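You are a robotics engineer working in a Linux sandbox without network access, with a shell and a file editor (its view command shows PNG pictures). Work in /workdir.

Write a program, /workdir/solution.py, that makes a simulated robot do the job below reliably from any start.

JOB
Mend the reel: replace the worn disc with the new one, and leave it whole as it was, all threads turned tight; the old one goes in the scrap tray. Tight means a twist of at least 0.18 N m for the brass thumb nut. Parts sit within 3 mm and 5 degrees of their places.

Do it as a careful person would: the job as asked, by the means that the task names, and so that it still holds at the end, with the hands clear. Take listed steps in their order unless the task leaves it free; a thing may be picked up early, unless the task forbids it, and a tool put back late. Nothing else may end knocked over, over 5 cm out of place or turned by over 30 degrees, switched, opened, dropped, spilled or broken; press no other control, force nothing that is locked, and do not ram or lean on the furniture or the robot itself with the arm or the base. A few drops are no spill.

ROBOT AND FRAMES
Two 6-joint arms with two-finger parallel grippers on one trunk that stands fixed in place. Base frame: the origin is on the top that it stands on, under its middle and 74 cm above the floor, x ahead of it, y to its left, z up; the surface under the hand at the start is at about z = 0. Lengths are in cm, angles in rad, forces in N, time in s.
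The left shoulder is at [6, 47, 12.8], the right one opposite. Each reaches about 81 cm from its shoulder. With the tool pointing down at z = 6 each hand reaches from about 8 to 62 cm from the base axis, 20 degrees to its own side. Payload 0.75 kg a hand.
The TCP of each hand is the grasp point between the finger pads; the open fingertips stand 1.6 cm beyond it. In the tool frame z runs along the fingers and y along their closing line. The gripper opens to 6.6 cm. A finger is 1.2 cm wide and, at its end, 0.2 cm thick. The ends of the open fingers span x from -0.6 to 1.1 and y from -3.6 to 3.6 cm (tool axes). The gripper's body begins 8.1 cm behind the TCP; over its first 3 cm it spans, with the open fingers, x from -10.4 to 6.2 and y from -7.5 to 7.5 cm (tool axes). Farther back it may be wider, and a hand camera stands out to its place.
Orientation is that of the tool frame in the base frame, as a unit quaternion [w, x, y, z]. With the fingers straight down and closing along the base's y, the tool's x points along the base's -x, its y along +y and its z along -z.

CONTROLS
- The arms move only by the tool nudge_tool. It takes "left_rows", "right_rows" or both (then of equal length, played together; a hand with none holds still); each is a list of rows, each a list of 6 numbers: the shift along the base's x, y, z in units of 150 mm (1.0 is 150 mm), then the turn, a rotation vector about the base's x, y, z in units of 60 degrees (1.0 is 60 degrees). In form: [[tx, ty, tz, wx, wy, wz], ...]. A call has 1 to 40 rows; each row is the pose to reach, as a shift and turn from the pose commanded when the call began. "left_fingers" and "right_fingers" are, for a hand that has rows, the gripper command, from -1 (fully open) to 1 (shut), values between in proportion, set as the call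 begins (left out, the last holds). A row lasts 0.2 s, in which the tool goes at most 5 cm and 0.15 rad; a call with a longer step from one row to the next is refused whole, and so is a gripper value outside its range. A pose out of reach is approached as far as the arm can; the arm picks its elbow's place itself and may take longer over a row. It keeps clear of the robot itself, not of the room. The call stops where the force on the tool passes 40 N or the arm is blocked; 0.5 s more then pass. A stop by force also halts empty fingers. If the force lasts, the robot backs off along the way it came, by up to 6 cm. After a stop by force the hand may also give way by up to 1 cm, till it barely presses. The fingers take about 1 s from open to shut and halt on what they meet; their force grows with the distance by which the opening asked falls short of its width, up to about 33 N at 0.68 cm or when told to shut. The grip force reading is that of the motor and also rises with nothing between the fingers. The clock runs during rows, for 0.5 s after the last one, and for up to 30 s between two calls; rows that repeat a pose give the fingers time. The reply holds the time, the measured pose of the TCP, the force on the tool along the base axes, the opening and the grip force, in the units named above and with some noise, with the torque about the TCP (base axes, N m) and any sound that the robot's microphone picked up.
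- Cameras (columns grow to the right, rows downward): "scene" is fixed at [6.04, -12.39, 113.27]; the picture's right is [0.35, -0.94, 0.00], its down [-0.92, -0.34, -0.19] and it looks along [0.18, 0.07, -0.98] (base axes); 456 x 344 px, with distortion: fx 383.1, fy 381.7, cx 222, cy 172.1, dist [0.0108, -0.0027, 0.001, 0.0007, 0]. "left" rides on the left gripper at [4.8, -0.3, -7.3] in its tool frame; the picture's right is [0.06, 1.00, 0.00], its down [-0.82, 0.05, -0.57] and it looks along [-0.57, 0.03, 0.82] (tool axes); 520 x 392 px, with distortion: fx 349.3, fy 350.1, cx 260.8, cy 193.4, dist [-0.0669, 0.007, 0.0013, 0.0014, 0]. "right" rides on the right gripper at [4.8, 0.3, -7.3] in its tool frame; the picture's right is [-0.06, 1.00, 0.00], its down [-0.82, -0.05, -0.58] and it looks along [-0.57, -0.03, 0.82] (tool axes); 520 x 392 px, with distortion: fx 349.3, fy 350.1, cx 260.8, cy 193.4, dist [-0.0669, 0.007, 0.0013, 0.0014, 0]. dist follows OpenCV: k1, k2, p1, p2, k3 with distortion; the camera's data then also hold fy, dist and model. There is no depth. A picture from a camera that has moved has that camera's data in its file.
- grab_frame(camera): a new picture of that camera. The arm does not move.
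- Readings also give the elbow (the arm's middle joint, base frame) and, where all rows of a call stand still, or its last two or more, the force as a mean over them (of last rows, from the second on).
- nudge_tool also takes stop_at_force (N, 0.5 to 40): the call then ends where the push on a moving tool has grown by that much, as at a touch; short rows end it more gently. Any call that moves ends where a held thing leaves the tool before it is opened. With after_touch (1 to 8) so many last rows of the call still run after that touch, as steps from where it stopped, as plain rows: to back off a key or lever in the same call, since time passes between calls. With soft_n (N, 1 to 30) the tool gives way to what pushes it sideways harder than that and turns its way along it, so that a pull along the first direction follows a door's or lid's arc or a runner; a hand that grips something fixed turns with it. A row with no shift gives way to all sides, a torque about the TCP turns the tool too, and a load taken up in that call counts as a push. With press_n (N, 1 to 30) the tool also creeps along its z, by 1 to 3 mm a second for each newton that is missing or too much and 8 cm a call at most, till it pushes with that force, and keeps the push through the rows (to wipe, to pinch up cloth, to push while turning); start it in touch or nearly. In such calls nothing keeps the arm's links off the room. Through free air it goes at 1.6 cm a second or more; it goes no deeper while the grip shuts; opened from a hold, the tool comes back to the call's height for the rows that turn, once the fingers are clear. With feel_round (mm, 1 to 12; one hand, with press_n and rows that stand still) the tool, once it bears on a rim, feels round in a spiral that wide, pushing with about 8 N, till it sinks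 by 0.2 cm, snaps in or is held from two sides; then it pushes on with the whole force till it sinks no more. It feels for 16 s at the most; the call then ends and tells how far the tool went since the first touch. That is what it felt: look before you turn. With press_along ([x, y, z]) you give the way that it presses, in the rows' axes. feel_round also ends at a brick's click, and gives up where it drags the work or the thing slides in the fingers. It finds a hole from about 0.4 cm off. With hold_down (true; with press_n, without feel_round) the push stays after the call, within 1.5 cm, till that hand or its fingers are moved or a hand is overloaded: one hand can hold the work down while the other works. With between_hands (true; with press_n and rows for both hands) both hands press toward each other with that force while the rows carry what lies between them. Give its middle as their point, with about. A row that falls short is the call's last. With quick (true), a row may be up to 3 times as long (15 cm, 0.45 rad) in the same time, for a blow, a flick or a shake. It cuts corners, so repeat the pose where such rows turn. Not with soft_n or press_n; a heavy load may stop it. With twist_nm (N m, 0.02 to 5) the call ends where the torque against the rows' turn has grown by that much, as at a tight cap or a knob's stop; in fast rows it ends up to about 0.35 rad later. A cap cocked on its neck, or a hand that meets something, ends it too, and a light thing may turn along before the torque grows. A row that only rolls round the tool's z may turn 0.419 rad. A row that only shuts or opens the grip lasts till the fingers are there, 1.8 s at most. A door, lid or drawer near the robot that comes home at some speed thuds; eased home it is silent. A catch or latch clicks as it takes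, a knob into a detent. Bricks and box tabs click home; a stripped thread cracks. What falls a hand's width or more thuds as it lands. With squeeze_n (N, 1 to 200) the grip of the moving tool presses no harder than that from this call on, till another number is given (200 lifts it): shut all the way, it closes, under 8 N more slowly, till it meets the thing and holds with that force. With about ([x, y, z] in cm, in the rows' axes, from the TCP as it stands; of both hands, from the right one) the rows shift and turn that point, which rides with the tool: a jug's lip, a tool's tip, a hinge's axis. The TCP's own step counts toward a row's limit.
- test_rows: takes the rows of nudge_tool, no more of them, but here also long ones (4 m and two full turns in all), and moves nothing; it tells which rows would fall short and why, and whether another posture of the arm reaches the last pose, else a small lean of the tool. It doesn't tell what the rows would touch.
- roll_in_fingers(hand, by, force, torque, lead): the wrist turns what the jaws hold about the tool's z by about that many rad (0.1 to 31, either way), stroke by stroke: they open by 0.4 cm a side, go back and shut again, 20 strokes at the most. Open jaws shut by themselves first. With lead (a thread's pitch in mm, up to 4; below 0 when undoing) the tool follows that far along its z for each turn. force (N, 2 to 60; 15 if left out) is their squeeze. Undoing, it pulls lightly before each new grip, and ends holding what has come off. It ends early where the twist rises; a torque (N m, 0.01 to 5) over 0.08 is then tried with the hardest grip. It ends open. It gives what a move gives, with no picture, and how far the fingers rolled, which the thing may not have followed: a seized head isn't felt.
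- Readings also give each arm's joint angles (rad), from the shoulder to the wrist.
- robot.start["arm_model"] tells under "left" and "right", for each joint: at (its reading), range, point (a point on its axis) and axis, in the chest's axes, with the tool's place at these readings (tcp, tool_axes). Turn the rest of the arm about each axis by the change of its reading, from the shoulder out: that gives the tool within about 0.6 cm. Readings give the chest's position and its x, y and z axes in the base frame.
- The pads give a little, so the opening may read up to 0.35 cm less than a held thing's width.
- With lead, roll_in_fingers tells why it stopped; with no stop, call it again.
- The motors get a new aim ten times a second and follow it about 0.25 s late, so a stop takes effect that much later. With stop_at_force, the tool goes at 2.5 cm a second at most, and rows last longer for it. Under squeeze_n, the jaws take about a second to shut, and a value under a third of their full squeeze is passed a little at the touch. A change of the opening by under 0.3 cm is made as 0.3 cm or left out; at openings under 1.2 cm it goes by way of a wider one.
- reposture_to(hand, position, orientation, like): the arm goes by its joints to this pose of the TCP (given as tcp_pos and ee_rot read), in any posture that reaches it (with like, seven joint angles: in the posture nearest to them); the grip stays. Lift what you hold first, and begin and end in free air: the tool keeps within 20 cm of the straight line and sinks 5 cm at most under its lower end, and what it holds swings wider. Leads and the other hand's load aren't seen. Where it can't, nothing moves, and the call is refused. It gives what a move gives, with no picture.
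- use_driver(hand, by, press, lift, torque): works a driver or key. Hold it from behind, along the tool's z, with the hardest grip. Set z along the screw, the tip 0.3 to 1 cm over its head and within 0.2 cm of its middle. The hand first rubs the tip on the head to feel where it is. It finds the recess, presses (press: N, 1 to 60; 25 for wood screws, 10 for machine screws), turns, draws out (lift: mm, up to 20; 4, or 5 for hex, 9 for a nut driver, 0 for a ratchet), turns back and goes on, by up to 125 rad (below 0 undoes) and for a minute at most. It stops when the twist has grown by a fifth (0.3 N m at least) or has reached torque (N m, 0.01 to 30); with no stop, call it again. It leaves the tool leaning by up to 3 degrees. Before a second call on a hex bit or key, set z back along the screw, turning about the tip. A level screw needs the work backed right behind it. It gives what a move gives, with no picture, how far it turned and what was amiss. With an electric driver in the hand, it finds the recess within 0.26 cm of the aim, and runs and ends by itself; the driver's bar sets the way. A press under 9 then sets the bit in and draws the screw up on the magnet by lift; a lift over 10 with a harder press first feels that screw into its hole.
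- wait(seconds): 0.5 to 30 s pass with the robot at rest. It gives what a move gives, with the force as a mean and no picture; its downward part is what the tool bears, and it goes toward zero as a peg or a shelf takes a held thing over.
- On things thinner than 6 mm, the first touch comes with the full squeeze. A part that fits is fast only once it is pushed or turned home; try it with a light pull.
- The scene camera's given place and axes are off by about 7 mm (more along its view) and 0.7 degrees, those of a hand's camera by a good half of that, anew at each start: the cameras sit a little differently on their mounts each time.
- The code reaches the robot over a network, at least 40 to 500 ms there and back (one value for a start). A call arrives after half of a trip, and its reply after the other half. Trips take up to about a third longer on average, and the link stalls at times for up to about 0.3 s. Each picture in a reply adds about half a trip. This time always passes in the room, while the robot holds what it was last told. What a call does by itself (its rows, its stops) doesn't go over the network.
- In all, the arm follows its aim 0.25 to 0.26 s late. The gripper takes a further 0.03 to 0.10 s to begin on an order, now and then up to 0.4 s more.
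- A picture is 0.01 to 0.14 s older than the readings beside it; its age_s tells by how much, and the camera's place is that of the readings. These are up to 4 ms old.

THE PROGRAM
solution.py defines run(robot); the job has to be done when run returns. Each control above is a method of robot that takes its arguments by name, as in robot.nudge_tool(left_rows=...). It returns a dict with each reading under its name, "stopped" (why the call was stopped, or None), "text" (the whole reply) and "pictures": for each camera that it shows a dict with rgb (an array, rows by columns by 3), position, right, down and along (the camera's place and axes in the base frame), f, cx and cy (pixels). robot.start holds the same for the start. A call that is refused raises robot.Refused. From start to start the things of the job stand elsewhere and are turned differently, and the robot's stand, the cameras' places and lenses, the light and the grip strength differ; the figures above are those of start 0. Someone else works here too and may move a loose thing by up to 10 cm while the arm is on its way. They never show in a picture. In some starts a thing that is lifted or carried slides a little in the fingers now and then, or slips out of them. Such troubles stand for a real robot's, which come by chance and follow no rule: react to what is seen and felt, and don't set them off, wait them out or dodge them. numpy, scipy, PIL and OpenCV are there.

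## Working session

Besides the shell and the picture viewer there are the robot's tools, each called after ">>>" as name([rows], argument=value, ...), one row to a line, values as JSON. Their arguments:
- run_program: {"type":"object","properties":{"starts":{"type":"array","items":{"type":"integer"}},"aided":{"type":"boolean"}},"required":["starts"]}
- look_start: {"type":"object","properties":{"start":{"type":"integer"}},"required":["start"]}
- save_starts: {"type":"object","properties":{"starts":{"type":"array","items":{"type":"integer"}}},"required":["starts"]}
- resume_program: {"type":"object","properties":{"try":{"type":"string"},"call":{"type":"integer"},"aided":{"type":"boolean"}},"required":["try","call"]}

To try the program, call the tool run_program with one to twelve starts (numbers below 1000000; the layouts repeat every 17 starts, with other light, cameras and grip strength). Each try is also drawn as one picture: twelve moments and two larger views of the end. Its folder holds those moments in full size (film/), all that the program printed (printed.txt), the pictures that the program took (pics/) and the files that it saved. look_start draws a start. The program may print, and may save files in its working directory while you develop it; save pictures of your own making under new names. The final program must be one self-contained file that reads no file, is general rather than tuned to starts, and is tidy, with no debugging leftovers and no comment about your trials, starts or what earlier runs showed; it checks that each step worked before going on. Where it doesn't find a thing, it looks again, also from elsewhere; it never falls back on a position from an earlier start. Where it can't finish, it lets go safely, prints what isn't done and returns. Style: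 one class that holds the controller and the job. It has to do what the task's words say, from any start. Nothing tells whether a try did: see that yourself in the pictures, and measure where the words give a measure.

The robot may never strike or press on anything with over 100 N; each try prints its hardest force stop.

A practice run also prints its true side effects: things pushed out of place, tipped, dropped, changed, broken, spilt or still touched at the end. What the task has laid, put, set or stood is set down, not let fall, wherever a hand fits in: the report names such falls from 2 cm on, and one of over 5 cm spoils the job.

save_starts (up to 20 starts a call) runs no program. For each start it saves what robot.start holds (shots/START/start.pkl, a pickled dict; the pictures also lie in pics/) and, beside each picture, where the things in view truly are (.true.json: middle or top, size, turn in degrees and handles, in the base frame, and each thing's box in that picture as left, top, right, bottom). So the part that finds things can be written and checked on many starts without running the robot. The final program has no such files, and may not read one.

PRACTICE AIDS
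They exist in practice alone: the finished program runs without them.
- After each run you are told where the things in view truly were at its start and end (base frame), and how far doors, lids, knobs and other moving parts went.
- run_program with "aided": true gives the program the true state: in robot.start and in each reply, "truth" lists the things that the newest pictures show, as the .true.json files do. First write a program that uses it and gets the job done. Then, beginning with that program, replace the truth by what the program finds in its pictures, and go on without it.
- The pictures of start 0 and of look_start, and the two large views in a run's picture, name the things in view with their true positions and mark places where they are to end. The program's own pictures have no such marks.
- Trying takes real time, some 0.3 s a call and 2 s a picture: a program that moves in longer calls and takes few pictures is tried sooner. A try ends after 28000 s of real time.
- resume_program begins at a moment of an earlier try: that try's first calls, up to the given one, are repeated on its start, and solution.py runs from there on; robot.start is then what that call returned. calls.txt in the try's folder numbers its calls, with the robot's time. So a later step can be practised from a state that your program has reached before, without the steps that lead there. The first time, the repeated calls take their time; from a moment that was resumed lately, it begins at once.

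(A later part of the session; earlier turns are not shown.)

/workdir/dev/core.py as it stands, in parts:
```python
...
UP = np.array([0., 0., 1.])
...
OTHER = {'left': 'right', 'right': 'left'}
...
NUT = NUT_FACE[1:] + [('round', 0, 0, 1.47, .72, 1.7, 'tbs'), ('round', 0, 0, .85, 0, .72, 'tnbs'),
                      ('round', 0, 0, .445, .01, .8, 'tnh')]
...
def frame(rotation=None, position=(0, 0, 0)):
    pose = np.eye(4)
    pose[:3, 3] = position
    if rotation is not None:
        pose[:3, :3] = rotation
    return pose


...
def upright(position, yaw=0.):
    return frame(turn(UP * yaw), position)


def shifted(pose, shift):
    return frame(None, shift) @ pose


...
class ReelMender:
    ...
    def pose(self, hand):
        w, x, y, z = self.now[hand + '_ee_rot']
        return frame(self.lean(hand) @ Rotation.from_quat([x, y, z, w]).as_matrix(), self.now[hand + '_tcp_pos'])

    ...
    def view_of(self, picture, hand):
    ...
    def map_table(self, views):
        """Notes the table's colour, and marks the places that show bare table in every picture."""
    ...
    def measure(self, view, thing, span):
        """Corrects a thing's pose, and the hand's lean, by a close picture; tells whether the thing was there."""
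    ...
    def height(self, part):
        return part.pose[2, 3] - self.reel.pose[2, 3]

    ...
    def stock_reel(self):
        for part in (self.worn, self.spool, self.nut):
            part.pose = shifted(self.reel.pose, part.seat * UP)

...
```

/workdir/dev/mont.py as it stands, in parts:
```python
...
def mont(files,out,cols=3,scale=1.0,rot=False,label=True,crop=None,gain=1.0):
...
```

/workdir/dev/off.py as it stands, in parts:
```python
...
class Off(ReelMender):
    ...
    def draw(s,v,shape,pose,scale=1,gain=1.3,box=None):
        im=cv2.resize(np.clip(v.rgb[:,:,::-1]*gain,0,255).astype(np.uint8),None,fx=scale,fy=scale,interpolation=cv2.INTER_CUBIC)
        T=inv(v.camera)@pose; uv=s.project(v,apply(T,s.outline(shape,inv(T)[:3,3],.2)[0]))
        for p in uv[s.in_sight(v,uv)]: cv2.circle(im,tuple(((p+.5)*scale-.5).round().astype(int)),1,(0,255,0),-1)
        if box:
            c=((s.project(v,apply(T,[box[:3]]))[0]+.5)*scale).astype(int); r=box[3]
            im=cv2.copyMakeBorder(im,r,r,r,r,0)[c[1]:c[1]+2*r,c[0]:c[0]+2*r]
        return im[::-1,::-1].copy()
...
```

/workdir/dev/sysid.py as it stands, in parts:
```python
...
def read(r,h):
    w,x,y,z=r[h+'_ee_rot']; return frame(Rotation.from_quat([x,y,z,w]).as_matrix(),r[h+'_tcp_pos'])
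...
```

```bash
cd /workdir && cat dev/hooks.py dev/full.py dev/e10.py dev/ed.py dev/off.py dev/l.sh dev/ctx.sh dev/calls.py dev/tt.py dev/mont.py; cat dev/t2.py
```

```text
# ======== development only ========
import pickle, traceback, time, functools
np.set_printoptions(precision=2, suppress=True, linewidth=200)
def deg(x): return np.r_[x[:3], np.degrees(x[3:])]
class Recorder:
    def __init__(s, robot):
        s.r = robot; s.start = robot.start; s.Refused = robot.Refused; s.calls = []
    def __getattr__(s, name):
        def f(**kw):
            try: rep = getattr(s.r, name)(**kw)
            except s.r.Refused as e:
                s.calls.append((name, kw, 'REFUSED ' + str(e))); raise
            s.calls.append((name, kw, rep)); return rep
        return f
LOG = open('log.txt', 'w')
def log(*a):
    print(*a, file=LOG); LOG.flush()
def short(a): return a.name if hasattr(a, 'name') else str(a) if isinstance(a, (str, float, int)) else '.'
class DevMender(ReelMender):
    shots = 0; states = {}
    def n(s): return len(s.robot.calls)
    def state(s, tag, h='right'):
        l = s.now
        log('#%d' % s.n(), tag, '| t', l['t'], 'p', l[h + '_tcp_pos'], 'yaw %.1f' % np.degrees(yaw_of(s.pose(h))), 'F', l[h + '_wrist_force'], 'T', l[h + '_wrist_torque'], 'q6', l[h + '_joint angles'][6], 'w', l[h + '_width'], 'gf', l[h + '_gripper_force'], s.tr(s.arms[h].part))
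    def call(s, control, **kw):
        rep = super().call(control, **kw)
        keys = ('t:', 'left', 'right', 'chest', 'taken', 'truth', 'stops so far')
        extra = [l for l in rep['text'].split('\n') if not l.startswith(keys)]
        if extra: log('#%d' % s.n(), '!', control, extra)
        if control == 'grab_frame': s.states[s.n()] = {h: (a.lean, a.mount) for h, a in s.arms.items()}
        return rep
    def go(s, hand, goal, *a, **kw):
        n = s.n(); super().go(hand, goal, *a, **kw)
        if s.n() > n: log('#%d' % s.n(), '  go', hand[0], goal[:3, 3], 'n', s.n() - n, 'miss', deg(gap(goal, s.pose(hand))))
    def slide(s, hand, goal, *a, **kw):
        n = s.n(); r = super().slide(hand, goal, *a, **kw)
        P = [c[2] for c in s.robot.calls[n:]]
        log('#%d' % s.n(), '  slide', hand[0], goal[:3, 3], 'left %.2f' % r, 'F', s.now[hand + '_wrist_force'], s.tr(s.arms[hand].part))
        log('      ~', ' '.join('%d,%d,%d/%.0f' % (*np.round((p[hand + '_tcp_pos'] - goal[:3, 3]) * 100), p[hand + '_wrist_force'][2]) for p in P))
        return r
    def look(s, hand):
        v = super().look(hand); v.n = s.n(); return v
    def fit(s, view, shape, pose, doubt):
        r = super().fit(view, shape, pose, doubt)
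        if getattr(s, 'quiet', 0): return r
        log('#%d' % view.n, '  fit', len(shape) if isinstance(shape, list) else 'T%d' % np.degrees(np.arccos(shape.lie[2, 2])), r.pose[:3, 3], 'yaw %.1f' % np.degrees(yaw_of(r.pose)), 'z', np.degrees(r.pose[:2, 2]).round(1), 'm %.2f s %.2f' % (r.match, r.seen))
        im = view.rgb[:, :, ::-1].astype(np.uint8).copy(); T = inv(view.camera) @ r.pose
        uv = s.project(view, apply(T, s.outline(shape, inv(T)[:3, 3])[0]))
        for (u, v), ok in zip(uv, s.in_sight(view, uv)):
            if ok: im[int(round(v)), int(round(u))] = (0, 255, 0); im[int(round(v)), int(round(u)) + 1] = (0, 255, 0)
        s.shots += 1; cv2.imwrite('fit_%03d_%03d.jpg' % (view.n, s.shots), im, [cv2.IMWRITE_JPEG_QUALITY, 93])
        return r
    def spot(s, view, thing):
        s.quiet = 1
        try: r = super().spot(view, thing)
        finally: s.quiet = 0
        if r[0]: log('#%d' % view.n, '  spot', thing.name, '%.2f' % r[0], r[1][:3, 3])
        return r
    def twist_of_step(s):
        r = super().twist_of_step(); t = s.truth('nut'); s.tw = getattr(s, 'tw', '') + ' %.2f/%d' % (r, t['yaw'] if t else 0); return r
    def tighten(s, height):
        s.tw = ''; r = super().tighten(height); log('#%d' % s.n(), '  tighten %.2f:' % r, s.tw); return r
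    def truth(s, name):
        for t in s.now.get('truth', []):
            if t['name'] == name or t['name'].endswith(' ' + name): return t
    def tr(s, part):
        t = part and s.truth(part.name)
        return 'TRUE %s yaw %s tilt %s' % (t['centre'], t['yaw'], t['tilt']) if t else ''
    def in_hand(s, hand):
        v = super().in_hand(hand); H = s.arms[hand].held
        log('#%d' % s.n(), '  held', H[:3, 3], 'tilt', np.degrees(H[:2, 2]).round(1), s.tr(s.arms[hand].part)); return v
def traced(name):
    def f(s, *a, **kw):
        log('#%d' % s.n(), '>', name, *map(short, a), 't', s.now['t'])
        try: return getattr(ReelMender, name)(s, *a, **kw)
        except (RuntimeError, LookupError) as e:
            if not getattr(e, 'told', 0): log('#%d' % s.n(), '! SETBACK in', name, e); e.told = 1
            raise
    setattr(DevMender, name, f)
for name in 'find sight pick park unscrew screw thread put_on scrap free_hands check clear_away'.split():
    if hasattr(ReelMender, name): traced(name)
def run(robot):
    rec = Recorder(robot); m = DevMender(rec)
    try: script(m)
    except Exception: log(traceback.format_exc()); raise
    finally:
        pickle.dump((rec.start, rec.calls, m.arms, m.states), open('rec.pkl', 'wb'))
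def script(m): m.run()
def script(m):
    m.look_round()
    m.fingers('right', m.nut.gape)
    m.take_hold(8.0)
    for k in range(2):
        view = m.in_hand('right')
        ok = m.measure(view, m.reel, 1)
        P = m.pose('right') @ m.arms['right'].held
        print('offset', ok, (P - m.reel.pose)[:3, 3], 'face', apply(P, [0, 0, 1.8]) - m.reel.pose[:3, 3], 'tilt', np.degrees(P[:2, 2]), 'reel yaw %.1f' % np.degrees(yaw_of(m.reel.pose)))
    m.release('right', 3)
import re
class Ed:
    def __init__(s,f='/workdir/dev/core.py'): s.f=f; s.s=open(f).read()
    def rep(s,a,b):
        assert s.s.count(a)==1,(s.s.count(a),a); s.s=s.s.replace(a,b)
    def method(s,name,new):
        m=re.search(r'    def %s\(self.*?(?=\n    def |\n    # ----|\n    @static|\n\ndef |\Z)'%name,s.s,re.S); assert m,name
        s.s=s.s[:m.start()]+(new.strip('\n')+'\n' if new else '')+s.s[m.end()+(0 if new else 1):]
    def save(s): open(s.f,'w').write(s.s)
import pickle,sys,numpy as np,cv2
sys.path.insert(0,'/workdir/dev')
from core import *
from mont import mont
np.set_printoptions(precision=2,suppress=True,linewidth=200)
class Off(ReelMender):
    def __init__(s,run):
        s.st,s.calls,arms,*rest=pickle.load(open(run+"/rec.pkl","rb")); s.states=rest[0] if rest else {}
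        super().__init__(Data(start=s.st,Refused=Exception))
        for h in arms: s.arms[h].mount=arms[h].mount; s.arms[h].lean=arms[h].lean
    def survey_views(s):
        ns=[n for n,c in enumerate(s.calls,1) if c[0]=='grab_frame' and (s.calls[n-2][0]=='grab_frame' or 'fingers' not in str(s.calls[n-2][1].keys()))][:4]
        vs=[s.at(n) for n in ns]; s.map_table(vs); return vs
    def at(s,n):
        for c in s.calls[:n]:
            if not isinstance(c[2],str): s.now.update(c[2])
        for h,(l,mo) in s.states.get(n,{}).items(): s.arms[h].lean=l
        h=s.calls[n-1][1]["camera"]; v=s.view_of(s.calls[n-1][2]['pictures'][h],h); v.n=n; return v
    def truth(s,name):
        for t in s.now.get('truth', []):
            if t['name'] == name: return t
    def draw(s,v,shape,pose,scale=1,gain=1.3,box=None):
        im=cv2.resize(np.clip(v.rgb[:,:,::-1]*gain,0,255).astype(np.uint8),None,fx=scale,fy=scale,interpolation=cv2.INTER_CUBIC)
        T=inv(v.camera)@pose; uv=s.project(v,apply(T,s.outline(shape,inv(T)[:3,3],.2)[0]))
        for p in uv[s.in_sight(v,uv)]: cv2.circle(im,tuple(((p+.5)*scale-.5).round().astype(int)),1,(0,255,0),-1)
        if box:
            c=((s.project(v,apply(T,[box[:3]]))[0]+.5)*scale).astype(int); r=box[3]
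            im=cv2.copyMakeBorder(im,r,r,r,r,0)[c[1]:c[1]+2*r,c[0]:c[0]+2*r]
        return im[::-1,::-1].copy()
def refine(data,model,G,keys,rounds=5,doubt=(1,1,1,.05,.05,.05)):
    """data: list of Data(m,v,pose)"""
    for outer in range(rounds):
        A=np.diag(np.full(len(keys),1/.2**2)); b=np.zeros(len(keys)); S=model(Data(**G)); M=[]
        for d in data:
            m,v=d.m,d.v; r=m.fit(v,S,d.pose,doubt); d.pose=r.pose; M.append(r.match); T=inv(v.camera)@r.pose; eye=inv(T)[:3,3]
            def allpts(S):
                pc=[(p,t,np.full(len(p),k)) for k,s in enumerate(S) for p,t in m.solid_edges(s,eye,.3)]
                return list(map(np.concatenate,zip(*pc)))
            P,D,I=allpts(S); ok=np.ones(len(P),bool)
            for k,s in enumerate(S):
                if 'h' not in s[-1]: ok&=(I==k)|~m.hides(s,eye,P)
            uv,n=m.normals(v,T,P,D); ok&=m.in_sight(v,uv); uv,n=uv[ok],n[ok]; L=5 if outer<2 else 3
            of,st=m.edges(v,uv,n,L); c=(np.minimum(st,.15)**.7*np.exp(-1.4*(of/L)**2)).argmax(1)[:,None]
            o=np.take_along_axis(of,c,1)[:,0]; w=np.minimum(np.take_along_axis(st,c,1)[:,0]/.05,1)/(1+(o/(L/3))**2)
            Jp=np.stack([((m.project(v,apply(T@twist(e),P[ok]))-uv)*n).sum(1)/1e-4 for e in np.eye(6)*1e-4],1)
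            try: Jg=np.stack([((m.project(v,apply(T,allpts(model(Data(**{**G,k:G[k]+1e-5})))[0][ok]))-uv)*n).sum(1)/1e-5 for k in keys],1)
            except IndexError: continue
            Hpp=Jp.T@(Jp*w[:,None])+np.diag(1/np.square(doubt)); Hpg=Jp.T@(Jg*w[:,None]); K=np.linalg.solve(Hpp,Hpg)
            A+=Jg.T@(Jg*w[:,None])-Hpg.T@K; b+=Jg.T@(w*o)-K.T@(Jp.T@(w*o))
        for k,x in zip(keys,np.linalg.solve(A,b)): G[k]=round(float(G[k]+x),3)
    print(G,'match %.2f'%np.mean(M)); return model(Data(**G))
#!/bin/bash
# show the log of the newest run
d=$(ls -d /workdir/runs/*_start${1:-*} | sort | tail -1); echo $d; sed 's/  */ /g; s/\[ /[/g; s/ \]/]/g' $d/log.txt
#!/bin/bash
# context of the first setback(s): run dir, lines before, lines after, count
sed 's/  */ /g; s/\[ /[/g; s/ \]/]/g; s/TRUE//' $1/log.txt | grep -m${4:-1} -B${2:-8} -A${3:-6} "SETB" | cut -c1-210
import pickle,numpy as np,sys
sys.path.insert(0,'/workdir/dev')
from core import *
np.set_printoptions(precision=2,suppress=True,linewidth=200)
st,calls,*_=pickle.load(open(sys.argv[1]+'/rec.pkl','rb'))
h=sys.argv[4] if len(sys.argv)>4 else 'right'
for n in range(int(sys.argv[2]),min(len(calls),int(sys.argv[3]))+1):
    name,kw,r=calls[n-1]
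    a={k.replace(h+'_',''):(str(np.array(v[-1])*([15]*3+[60]*3)),len(v)) if k.endswith('rows') else v for k,v in kw.items()}
    if isinstance(r,str): print(n,name,a,r); continue
    ex=[l for l in r['text'].split('\n') if not l.startswith(('t:','left','right','truth','chest','taken'))]
    if h+'_tcp_pos' not in r: print(n,name); continue
    print(n,name[:5],' '.join(f'{k}={v}' for k,v in a.items()),'|',r['t'],r[h+'_tcp_pos'],'F',r[h+'_wrist_force'],'Tz',r[h+'_wrist_torque'][2],'w',r[h+'_width'],'gf',r[h+'_gripper_force'],'q6',r[h+'_joint angles'][6],*ex)
import pickle,sys,numpy as np
st,calls,*_=pickle.load(open(sys.argv[1]+'/rec.pkl','rb'))
for n in range(int(sys.argv[3]),int(sys.argv[4])+1):
    name,kw,r=calls[n-1]
    if isinstance(r,str): continue
    t=[t for t in r.get('truth',[]) if t['name'].endswith(sys.argv[2])]
    h=sys.argv[5] if len(sys.argv)>5 else 'right'
    rows=kw.get(h+'_rows')
    print(n,name[:5],np.round(np.array(rows[-1])*([15]*3+[60]*3),2) if rows else '',r.get(h+'_tcp_pos'),r.get(h+'_wrist_force'),r.get(h+'_width'),r.get(h+'_gripper_force'),[(x['centre'],x['yaw'],x['tilt']) for x in t])
import sys, cv2, numpy as np
def mont(files,out,cols=3,scale=1.0,rot=False,label=True,crop=None,gain=1.0):
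    ims=[]
    for f in files:
        im=cv2.imread(f) if isinstance(f,str) else f
        if crop: im=im[crop[1]:crop[3],crop[0]:crop[2]]
        if rot: im=im[::-1,::-1].copy()
        if gain!=1: im=np.clip(im*gain,0,255).astype(np.uint8)
        if scale!=1: im=cv2.resize(im,None,fx=scale,fy=scale,interpolation=cv2.INTER_CUBIC if scale>1 else cv2.INTER_AREA)
        im=im.copy()
        if label and isinstance(f,str): cv2.putText(im,'/'.join(f.split('/')[-2:]).replace('.png',''),(4,14),0,0.45,(0,255,255),1)
        ims.append(im)
    H=max(i.shape[0] for i in ims);W=max(i.shape[1] for i in ims)
    ims=[cv2.copyMakeBorder(i,0,H-i.shape[0],0,W-i.shape[1],0) for i in ims]
    while len(ims)%cols: ims.append(np.zeros_like(ims[0]))
    cv2.imwrite(out,np.vstack([np.hstack(ims[i:i+cols]) for i in range(0,len(ims),cols)]))
if __name__=='__main__':
    import argparse
    a=argparse.ArgumentParser();a.add_argument('files',nargs='+');a.add_argument('-o',default='viz/m.png');a.add_argument('-c',type=int,default=3);a.add_argument('-s',type=float,default=1);a.add_argument('-r',action='store_true');a.add_argument('-g',type=float,default=1);a.add_argument('--crop',type=int,nargs=4)
    a=a.parse_args();mont(a.files,a.o,a.c,a.s,a.r,crop=a.crop,gain=a.g)
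import glob,re,sys,time,collections
sys.path.insert(0,'dev')
from off import *
for d in sorted(glob.glob('runs/018_start*')):
    L=open(d+'/log.txt').read(); o=Off(d); o.survey_views(); out=[]
    f=o.fit; M=[]
    def fit(*a): r=f(*a); M.append(r.match); return r
    o.fit=fit; t0=time.time()
    o.reel.pose=upright(np.fromstring(re.findall(r'fit 20 \[(.*?)\]',L)[-1],sep=' ')); o.stock_reel()
    for n,p,m in re.findall(r'#(\d+)   fit 4 \[(.*?)\].* m (\S+)',L):
        v=o.at(int(n)); o.nut.pose=upright(np.fromstring(p,sep=' ')); M.clear()
        ok=o.measure(v,o.nut,1.4); out.append('%d%d %.2f/%.2f'%(ok,o.nut.tilt>0,M[0],max(M[1:])))
    o.new.pose=upright([*o.st['truth'][0]['centre']]); o.block=o.new.pose[:3,3]; o.tray.pose=upright([t for c in o.calls if not isinstance(c[2],str) for t in c[2].get('truth',[]) if t['name']=='scrap tray'][0]['centre'])
    o.nut.tilt=1; p=o.free_place(o.nut,['right']); r=o.room(o.nut).flat[norm(TABLE-p,axis=-1).argmin()]
    print(d[9:],out,'%.1fs'%(time.time()-t0),p,'room %.1f'%r,'wood %.2f'%(o.wood['right']@[1,0,-1]))
```

```bash
cd /workdir && cat runs/019_start211/printed.txt | tail -20; ls runs/019_start211 | head; wc -l runs/019_start2*/calls.txt; head -5 runs/019_start211/calls.txt | cut -c1-250
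```

```text
The reel is mended.
calls.txt
film
film.png
pics
printed.txt
solution.py
   524 runs/019_start201/calls.txt
   555 runs/019_start202/calls.txt
   530 runs/019_start203/calls.txt
   509 runs/019_start204/calls.txt
   520 runs/019_start205/calls.txt
   509 runs/019_start206/calls.txt
   501 runs/019_start207/calls.txt
   584 runs/019_start208/calls.txt
   644 runs/019_start209/calls.txt
   689 runs/019_start210/calls.txt
   669 runs/019_start211/calls.txt
   441 runs/019_start212/calls.txt
  6675 total
1 2.5 s nudge_tool
2 4.7 s nudge_tool
3 4.9 s grab_frame
4 7.4 s nudge_tool
5 7.7 s grab_frame
```

View /workdir/start0/pics/000_scene.png

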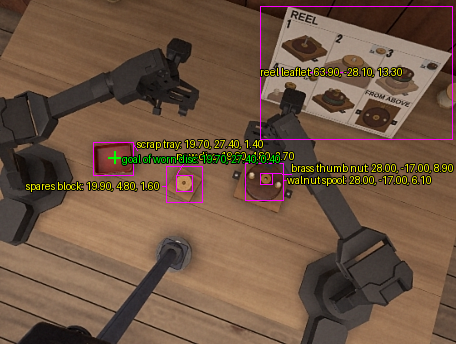

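```bash
cd /workdir && for r in 211 205; do echo == $r; grep grab runs/019_start$r/calls.txt | awk '{printf "%s:%s ", $1,$2}'; echo; tail -1 runs/019_start$r/calls.txt; done; ls runs/019_start211/pics | head -80 | tr '\n' ' '
```

```text
== 211
3:4.9 5:7.7 6:8.2 9:15.2 11:17.8 12:18.4 14:21.8 16:25.2 20:39.4 22:42.3 25:47.0 27:49.8 79:184.9 98:209.4 101:213.9 131:256.9 156:289.5 158:292.3 163:301.1 165:303.7 190:336.9 211:360.9 216:369.9 218:372.2 238:403.9 277:450.2 282:460.2 285:464.6 308:502.3 344:544.2 348:551.3 350:554.0 370:584.5 383:600.9 393:613.5 458:817.2 461:821.8 463:824.5 529:979.5 547:1001.8 550:1006.2 568:1033.5 582:1049.8 593:1064.0 666:1285.1 
669 1292.5 s nudge_tool
== 205
3:4.7 5:7.1 6:7.4 9:13.9 11:16.5 12:16.8 14:20.1 16:23.5 20:37.0 22:39.5 26:45.6 28:48.1 81:180.0 102:206.5 104:209.0 132:243.6 154:272.1 156:274.6 159:280.3 161:282.6 191:323.8 215:357.7 217:360.1 243:398.5 263:419.7 270:435.1 273:439.1 299:475.4 333:509.9 336:514.6 338:517.0 360:549.7 395:587.4 399:593.9 401:596.3 421:624.5 432:635.4 442:646.5 518:861.0 
520 866.0 s nudge_tool
000_left.json 000_left.png 000_right.json 000_right.png 000_scene.json 000_scene.png 003_right.json 003_right.png 006_right.json 006_right.png 007_right.json 007_right.png 011_left.json 011_left.png 014_left.json 014_left.png 015_left.json 015_left.png 017_left.json 017_left.png 020_right.json 020_right.png 026_right.json 026_right.png 028_right.json 028_right.png 032_right.json 032_right.png 034_right.json 034_right.png 105_right.json 105_right.png 126_right.json 126_right.png 129_right.json 129_right.png 163_right.json 163_right.png 190_right.json 190_right.png 192_right.json 192_right.png 198_right.json 198_right.png 200_right.json 200_right.png 227_right.json 227_right.png 249_right.json 249_right.png 254_right.json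 254_right.png 257_right.json 257_right.png 278_right.json 278_right.png 319_right.json 319_right.png 325_right.json 325_right.png 328_right.json 328_right.png 352_right.json 352_right.png 390_right.json 390_right.png 394_right.json 394_right.png 396_right.json 396_right.png 417_right.json 417_right.png 431_right.json 431_right.png 441_right.json 441_right.png 511_right.json 511_right.png 514_right.json 514_right.png 
```

View /workdir/runs/019_start211/film.png

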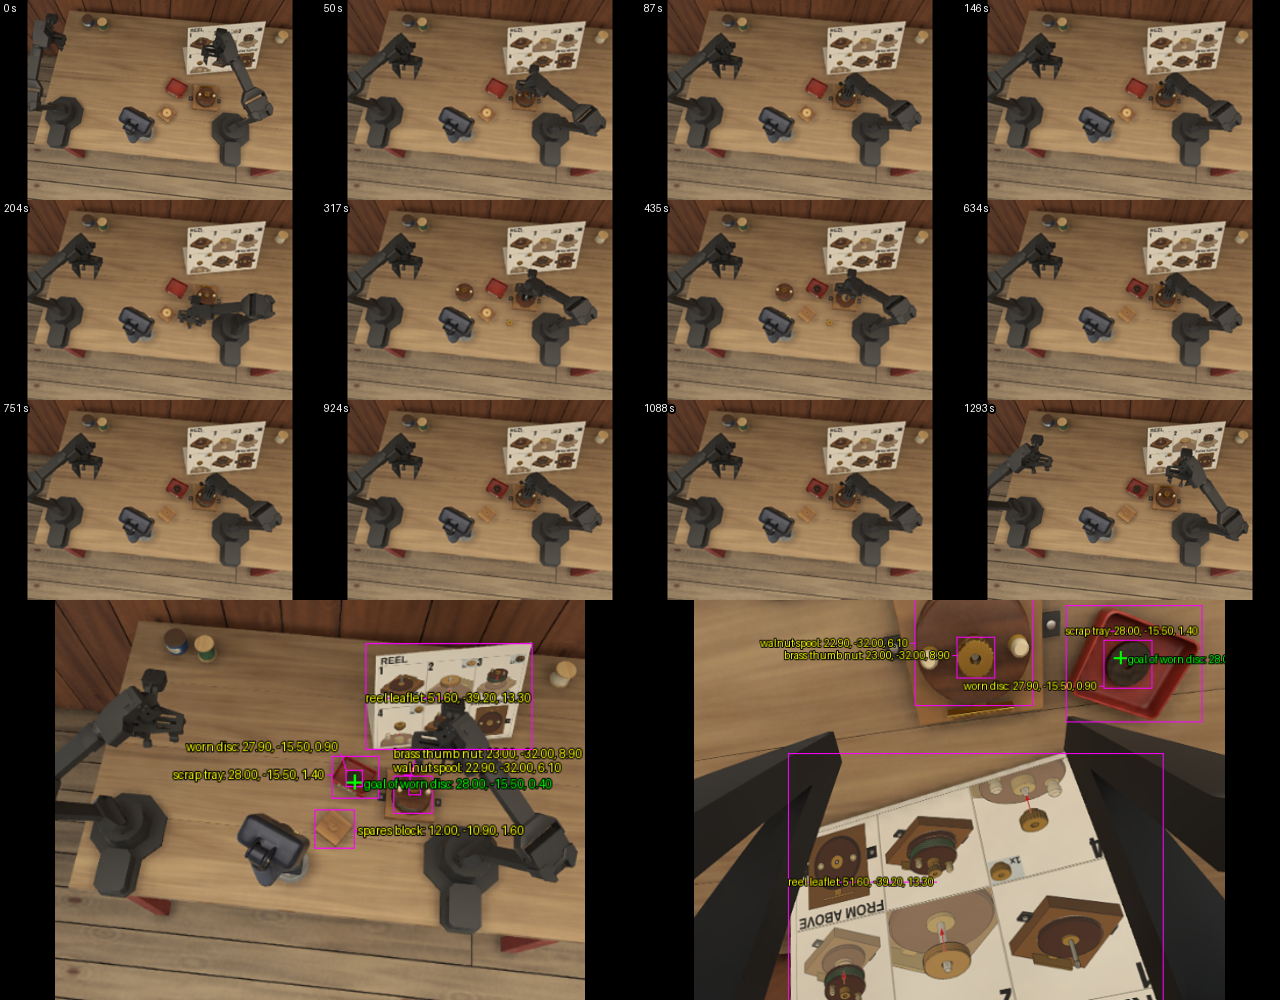

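```bash
cd /workdir && ls runs/019_start211/pics | grep png | tail -14 | tr '\n' ' '; P=runs/019_start211/pics; L=$(ls $P/*right.png | tail -1); python dev/mont.py $P/441_right.png $P/511_right.png $P/514_right.png $P/517_right.png $L runs/019_start205/pics/$(ls runs/019_start205/pics | grep right.png | tail -1) -r -c 3 -o viz/m.png; sed -n 393,460p runs/019_start211/calls.txt | awk '{printf "%s:%s ", $1,$2}'; echo; sed -n 442,520p runs/019_start205/calls.txt | awk '{printf "%s:%s ", $1,$2}'
```

```text
396_right.png 417_right.png 431_right.png 441_right.png 511_right.png 514_right.png 516_right.png 586_right.png 604_right.png 607_right.png 626_right.png 640_right.png 651_right.png 728_right.png 393:613.5 394:616.0 395:619.2 396:621.0 397:622.8 398:625.4 399:634.0 400:635.9 401:640.3 402:642.0 403:644.6 404:653.2 405:655.2 406:659.6 407:662.4 408:671.4 409:673.4 410:677.7 411:679.5 412:682.3 413:690.9 414:692.9 415:697.3 416:700.0 417:708.6 418:710.6 419:715.0 420:716.7 421:719.5 422:730.9 423:732.8 424:737.2 425:739.8 426:750.8 427:752.8 428:757.4 429:759.1 430:761.9 431:766.3 432:768.3 433:769.3 434:771.4 435:773.6 436:775.7 437:777.8 438:780.0 439:782.1 440:784.3 441:786.5 442:788.7 443:790.9 444:793.1 445:795.3 446:797.7 447:799.8 448:802.0 449:804.2 450:806.2 451:807.2 452:808.2 453:809.1 454:810.2 455:811.2 456:813.4 457:816.9 458:817.2 459:819.2 460:821.6 
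442:646.5 443:648.9 444:652.3 445:654.2 446:655.9 447:657.6 448:659.2 449:661.9 450:670.0 451:671.9 452:676.2 453:677.8 454:680.3 455:690.9 456:692.7 457:697.0 458:698.7 459:701.1 460:709.2 461:711.1 462:715.4 463:717.1 464:719.6 465:727.7 466:729.6 467:733.9 468:736.3 469:745.2 470:747.1 471:751.5 472:753.1 473:755.6 474:763.7 475:765.6 476:770.0 477:772.4 478:781.8 479:783.6 480:787.9 481:789.7 482:791.4 483:793.0 484:794.8 485:797.4 486:802.2 487:804.1 488:805.4 489:807.5 490:809.6 491:811.7 492:813.7 493:815.9 494:817.6 495:819.5 496:821.6 497:823.7 498:825.8 499:827.9 500:830.0 501:832.1 502:834.2 503:836.3 504:838.4 505:840.4 506:842.5 507:844.6 508:846.7 509:848.5 510:849.4 511:850.5 512:851.5 513:852.4 514:853.2 515:854.1 516:856.4 517:860.9 518:861.0 519:863.0 520:866.0 [ WARN:0@0.031] global loadsave.cpp:275 findDecoder imread_('runs/019_start211/pics/517_right.png'): can't open/read file: check file path/integrity
Traceback (most recent call last):
  File "/workdir/dev/mont.py", line 20, in <module>
    a=a.parse_args();mont(a.files,a.o,a.c,a.s,a.r,crop=a.crop,gain=a.g)
                     ~~~~^^^^^^^^^^^^^^^^^^^^^^^^^^^^^^^^^^^^^^^^^^^^^^
  File "/workdir/dev/mont.py", line 7, in mont
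    if rot: im=im[::-1,::-1].copy()
               ~~^^^^^^^^^^^
TypeError: 'NoneType' object is not subscriptable
```

View /workdir/viz/m.png

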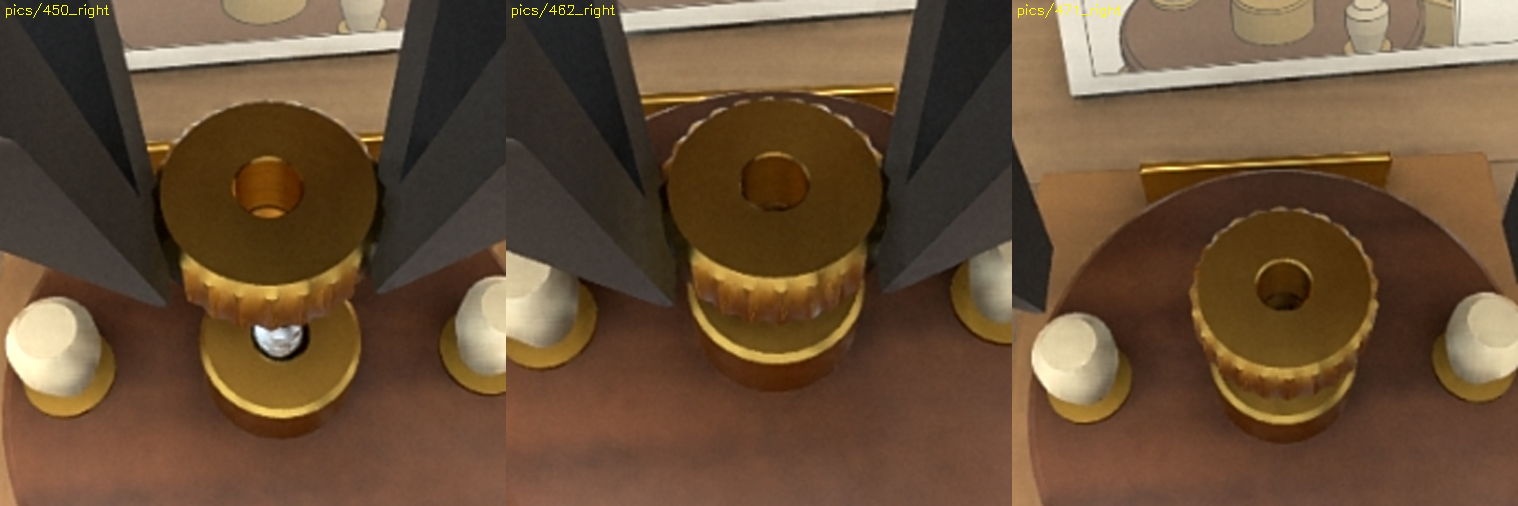

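```bash
cd /workdir && P=runs/019_start211/pics; python dev/mont.py $P/441_right.png $P/511_right.png $P/514_right.png $P/516_right.png $P/651_right.png $P/728_right.png -r -c 3 -o viz/m.png
```

```text
(no output)
```

View /workdir/viz/m.png

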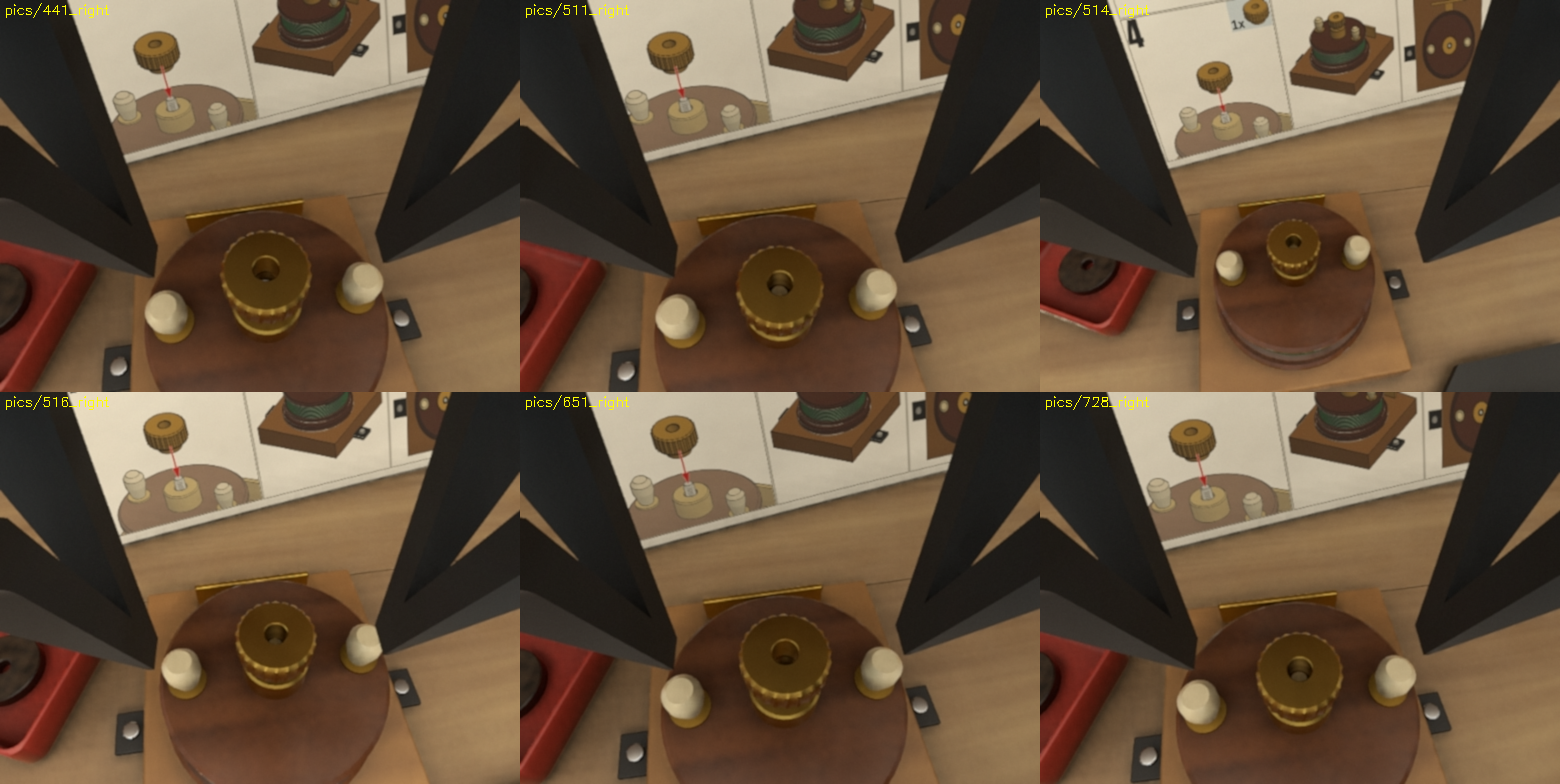

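```bash
cd /workdir && cat runs/019_start211/pics/511_right.json | head -c 900; echo; cat > dev/offp.py <<'E'
import json,sys,glob,pickle
sys.path.insert(0,'/workdir/dev')
from off import *
class OffP(Off):
    """offline from saved pictures alone"""
    def __init__(s):
        st=pickle.load(open('/workdir/runs/018_start11/rec.pkl','rb'))[0]
        ReelMender.__init__(s,Data(start=st,Refused=Exception))
        s.nom={h:s.view_of(st['pictures'][h],h).mount for h in OTHER}
    def load(s,f,width=6.6):
        j=json.load(open(f[:-4]+'.json')); h='right' if 'right' in f.split('/')[-1] else 'left'
        j['rgb']=cv2.imread(f)[:,:,::-1]
        cam=frame(Rotation.from_matrix(np.array([j[k] for k in ('right','down','along')]).T).as_matrix(),j['position'])
        T=cam@inv(s.nom[h]); x,y,z,w=Rotation.from_matrix(T[:3,:3]).as_quat()
        s.now.update({h+'_tcp_pos':T[:3,3],h+'_ee_rot':[w,x,y,z],h+'_width':width})
        return s.view_of(j,h)
E
cat > dev/t2.py <<'E'
import sys; sys.path.insert(0,'dev')
from offp import *
o=OffP(); P='runs/019_start211/pics/'
o.map_table([o.load(P+n+'.png') for n in ('007_right','015_left','017_left','020_right')])
o.reel.pose=upright([23,-32,0]); o.stock_reel(); o.new.pose=upright([0,0,0])
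print(o.measure(o.load(P+'032_right.png'),o.reel,4.4),o.reel.pose[:3,3]); print(o.measure(o.load(P+'034_right.png'),o.reel,1.4),o.reel.pose[:3,3]); o.reel.turns=(0,)
f=o.fit
def fit(*a):
    r=f(*a); print('    fit',r.pose[:3,3]-o.reel.pose[:3,3],np.degrees(r.pose[:2,2]),'%.2f'%r.match); return r
o.fit=fit; ims=[]
for n,h in (('441',8.7),('511',8.7),('651',8.7),('728',8.7)):
    v=o.load(P+n+'_right.png'); o.stock_reel(); o.nut.pose=shifted(o.reel.pose,h*UP); print(n)
    print(o.measure(v,o.reel,1),o.measure(v,o.spool,.4),o.measure(v,o.nut,1.4),o.height(o.nut),o.height(o.spool))
    ims.append(o.draw(v,NUT,o.nut.pose,3,box=(0,0,1,200)))
mont(ims,'viz/m.png',4)
E
python dev/t2.py
```

```text
{"position": [17.96, -31.32, 20.63], "right": [0.0635, 0.9976, -0.0253], "down": [0.7672, -0.0325, 0.6406], "along": [0.6383, -0.0601, -0.7674], "f": 349.3, "cx": 260.8, "cy": 193.4, "fy": 350.1, "dist": [-0.0669, 0.007, 0.0013, 0.0014, 0], "model": "radial", "age_s": 0.087}
True [ 23.09 -31.5   -0.46]
True [ 23.16 -31.78  -0.37]
441
    fit [ 0.84 -0.32  0.09] [-1.56  0.16] 0.69
    fit [-0.22 -0.02  3.58] [-0.3   0.18] 0.56
    fit [-0.25 -0.03  3.53] [-1.05  0.37] 0.68
    fit [-0.25 -0.03  3.56] [-0.32  0.62] 0.64
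    fit [-0.42  0.06  8.66] [0.07 0.03] 0.87
    fit [-0.06  0.03  8.66] [ 0.15 -0.07] 0.75
    fit [-1.05  0.06  8.32] [-0.17  0.44] 0.50
    fit [-0.64  0.08  9.28] [-0.1  -0.04] 0.36
True True True 8.66357287973333 3.526456667610897
511
    fit [ 0.32  0.01 -0.02] [-2.1   0.23] 0.72
    fit [-0.18 -0.03  3.61] [-1.19 -0.3 ] 0.65
    fit [-0.13 -0.02  3.63] [-1.53 -0.39] 0.75
    fit [-0.13 -0.02  3.63] [-1.53 -0.4 ] 0.76
    fit [-0.43 -0.02  8.4 ] [0.06 0.1 ] 0.98
    fit [ 0.03 -0.05  8.01] [0.17 0.04] 0.69
    fit [-0.73 -0.05  8.39] [-0.11 -0.25] 0.43
    fit [-0.44 -0.02  8.47] [0.01 0.09] 0.46
True True True 8.401798769360884 3.630634779934727
651
    fit [ 0.54 -0.11  0.07] [-1.51 -0.01] 0.69
    fit [-0.19  0.02  3.62] [-0.72 -0.25] 0.62
    fit [-0.18  0.02  3.58] [-1.93 -0.32] 0.74
    fit [-0.18  0.02  3.58] [-1.93 -0.31] 0.74
    fit [-0.47  0.02  8.67] [ 0.27 -0.11] 0.89
    fit [-0.02 -0.01  8.46] [0.21 0.04] 0.75
    fit [-0.83  0.15  8.55] [-0.14  0.47] 0.58
    fit [-0.69  0.04  9.29] [-0.14  0.02] 0.41
True True True 8.67206108189123 3.5759452683651904
728
    fit [ 0.36  0.04 -0.04] [-2.43  0.32] 0.76
    fit [-0.11 -0.03  3.63] [-1.49 -0.65] 0.68
    fit [-0.1  -0.02  3.63] [-1.59 -0.73] 0.75
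    fit [-0.09 -0.02  3.63] [-1.61 -0.7 ] 0.76
    fit [-0.33 -0.06  8.06] [ 0.33 -0.08] 0.86
    fit [ 0.01 -0.13  8.11] [ 0.19 -0.06] 0.65
    fit [-0.5  -0.13  8.16] [-0.13 -0.35] 0.45
    fit [-0.47 -0.04  8.65] [-0.17 -0.02] 0.45
True True True 8.061108727024944 3.6281806712367906
```

```bash
cd /workdir && P=runs/019_start211/pics; python dev/mont.py $P/441_right.png $P/511_right.png $P/728_right.png --crop 190 20 330 170 -s 3 -r -c 3 -g 1.5 -o viz/m2.png; python dev/mont.py viz/m2.png viz/m.png -c 1 -o viz/m3.png
```

```text
(no output)
```

View /workdir/viz/m3.png

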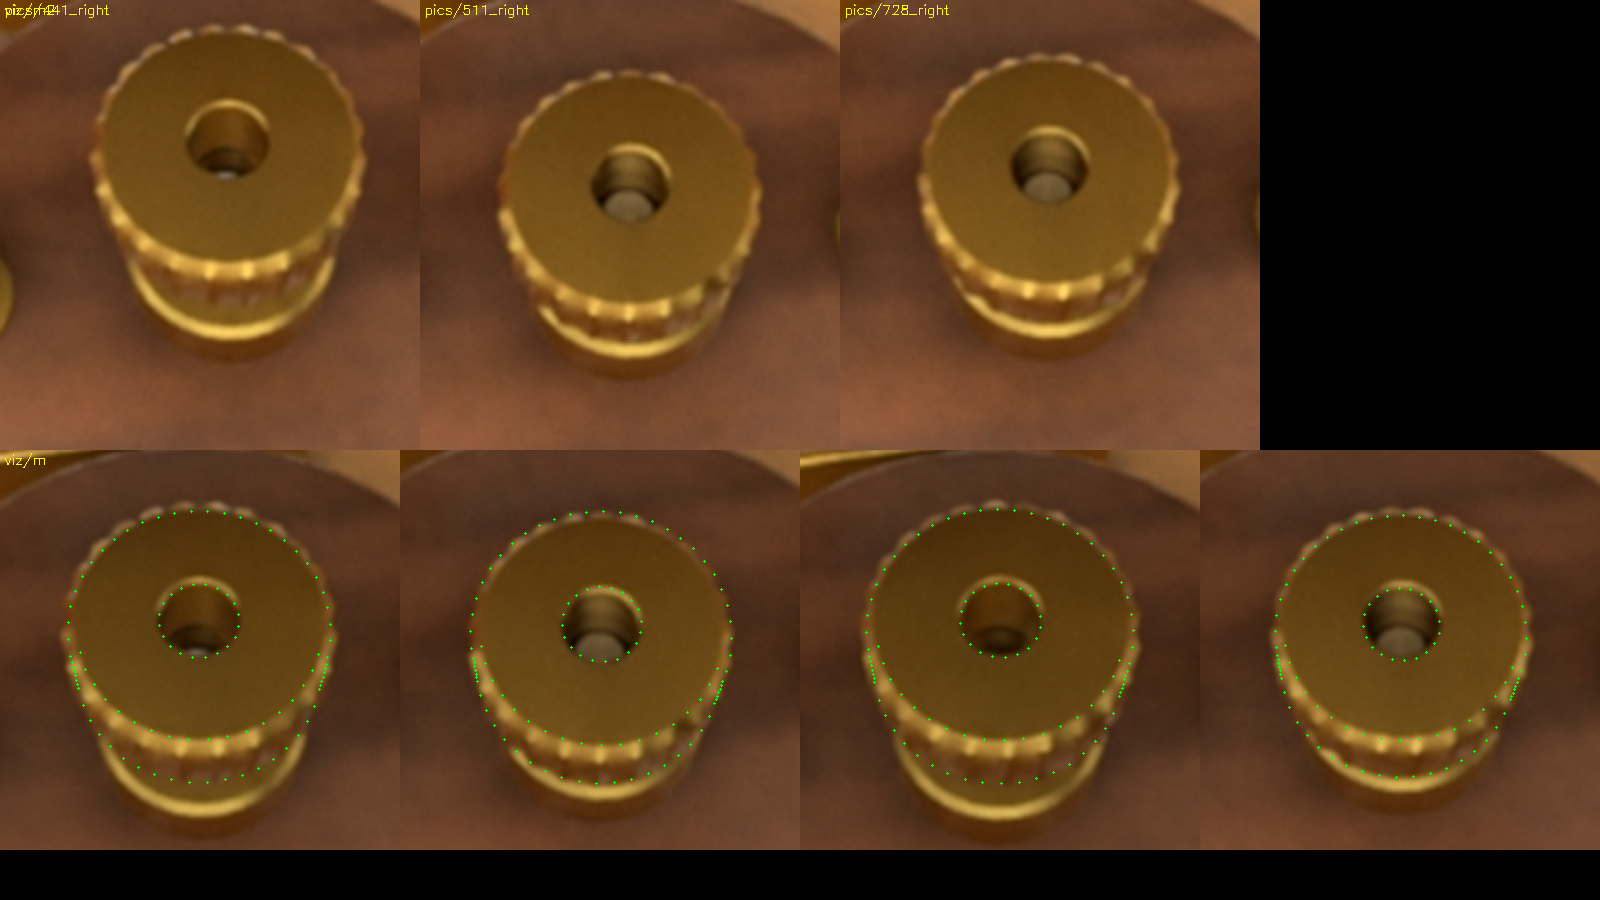

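```bash
cd /workdir && grep -H -i "setback" runs/01[4-9]_*/printed.txt | sed 's/runs.//; s/.printed.txt:Setback://' | sort | uniq -c | cut -c1-150; python - <<'E'
import glob,re,numpy as np
for d in sorted(glob.glob('runs/01[78]_start*')):
    L=open(d+'/log.txt').read()
    r=re.findall(r'#(\d+)   fit (\d+) \[(.*?)\].* m (\S+)',L)
    z=lambda x:np.fromstring(x[2],sep=' ')
    reel=[x for x in r if x[1]=='20']; nut=[x for x in r if x[1]=='4']
    if not reel or not nut: continue
    out=[]
    for n in nut[-2:]:
        R=[x for x in reel if x[0]==n[0]]
        if R: out.append((z(n)-z(R[-1])).round(2).tolist())
    print(d[5:],out)
E
```

```text
      1 014_start0 the scrap tray was not where it had been
     35 014_start2 the fingers missed the nut
      1 014_start2 the left hand did not get to [16. -4. 33.]
      1 014_start2 the nut is not where it was put
      1 014_start2 the right hand was stopped: stopped in row 3 (right hand): the force on the tool passed its limit at 46 N (the readings are from af
     35 014_start3 the fingers missed the nut
      1 014_start3 the left hand did not get to [15. -4. 32.]
      1 014_start3 the spool slipped out of the fingers
      1 014_start4 the nut was not where it had been
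      1 014_start5 the spool slipped out of the fingers
      1 016_start10 the reel was not where it had been
      1 016_start11 the reel was not where it had been
      1 016_start11 the right hand was stopped: stopped in row 3 (right hand): the force on the tool passed its limit at 47 N (the readings are from a
      1 016_start11 the right hand was stopped: stopped in row 4 (right hand): the force on the tool passed its limit at 40 N (the readings are from a
      8 016_start11 the right hand was stopped: stopped in row 4 (right hand): the force on the tool passed its limit at 48 N (the readings are from a
      7 016_start11 the right hand was stopped: stopped in row 4 (right hand): the force on the tool passed its limit at 49 N (the readings are from a
      4 016_start11 the right hand was stopped: stopped in row 4 (right hand): the force on the tool passed its limit at 50 N (the readings are from a
      1 016_start11 the right hand was stopped: stopped in row 4 (right hand): the force on the tool passed its limit at 53 N (the readings are from a
      1 016_start11 the right hand was stopped: stopped in row 4 (right hand): the force on the tool passed its limit at 54 N (the readings are from a
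      1 016_start11 the right hand was stopped: stopped in row 4 (right hand): the force on the tool passed its limit at 55 N (the readings are from a
      1 016_start11 the right hand was stopped: stopped in row 4 (right hand): the force on the tool passed its limit at 58 N (the readings are from a
      2 016_start11 the right hand was stopped: stopped in row 4 (right hand): the force on the tool passed its limit at 60 N (the readings are from a
      2 016_start11 the right hand was stopped: stopped in row 4 (right hand): the force on the tool passed its limit at 61 N (the readings are from a
      1 016_start11 the right hand was stopped: stopped in row 4 (right hand): the force on the tool passed its limit at 62 N (the readings are from a
      2 016_start11 the right hand was stopped: stopped in row 4 (right hand): the force on the tool passed its limit at 64 N (the readings are from a
      2 016_start11 the right hand was stopped: stopped in row 4 (right hand): the force on the tool passed its limit at 65 N (the readings are from a
      1 016_start11 the right hand was stopped: stopped in row 4 (right hand): the force on the tool passed its limit at 68 N (the readings are from a
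      1 016_start11 the right hand was stopped: stopped in row 5 (right hand): the force on the tool passed its limit at 45 N (the readings are from a
      2 016_start11 the right hand was stopped: stopped in row 5 (right hand): the force on the tool passed its limit at 48 N (the readings are from a
      1 016_start11 the right hand was stopped: stopped in row 5 (right hand): the force on the tool passed its limit at 49 N (the readings are from a
      1 016_start11 the right hand was stopped: stopped in row 5 (right hand): the force on the tool passed its limit at 53 N (the readings are from a
      1 016_start11 the right hand was stopped: stopped in row 5 (right hand): the force on the tool passed its limit at 57 N (the readings are from a
      1 016_start11 the worn disc was not where it had been
     19 016_start13 the fingers missed the nut
      1 016_start14 the nut was not where it had been
      1 016_start7 the nut does not settle on the stud
      1 016_start7 the spool was not where it had been
      1 016_start9 the worn disc was not where it had been
      1 018_start17 the worn disc was not where it had been
      2 018_start18 the worn disc does not come up
      1 018_start20 the worn disc was not where it had been
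      1 018_start26 the new disc was not where it had been
      3 018_start26 the worn disc does not come up
      1 019_start201 the worn disc was not where it had been
      1 019_start204 the nut was not where it had been
      2 019_start208 the spool slipped out of the fingers
      2 019_start209 the spool slipped out of the fingers
      1 019_start210 the fingers missed the nut
      6 019_start210 the nut was not where it had been
018_start11 [[-0.04, 0.17, 8.87], [-0.16, 0.11, 8.38]]
018_start13 [[-0.21, 0.07, 8.79], [-0.03, 0.11, 7.97]]
018_start17 [[0.17, 0.08, 8.71], [-0.02, 0.06, 8.02]]
018_start18 [[0.04, 0.12, 8.78], [0.01, 0.06, 7.98]]
018_start19 [[0.14, 0.07, 8.78], [-0.01, 0.03, 8.07]]
018_start20 [[-0.02, 0.06, 9.11], [-0.06, 0.09, 8.38]]
018_start21 [[-0.08, 0.07, 9.1], [0.05, -0.02, 8.37]]
018_start22 [[-0.04, 0.06, 8.77], [0.02, -0.04, 7.93]]
018_start24 [[0.06, 0.15, 8.83], [-0.02, 0.01, 8.04]]
018_start26 [[-0.22, 0.08, 9.04], [0.25, 0.03, 7.96]]
018_start31 [[0.07, 0.03, 8.88], [-0.23, 0.12, 8.12]]
018_start33 [[-0.19, 0.11, 9.04], [0.19, 0.07, 8.39]]
```

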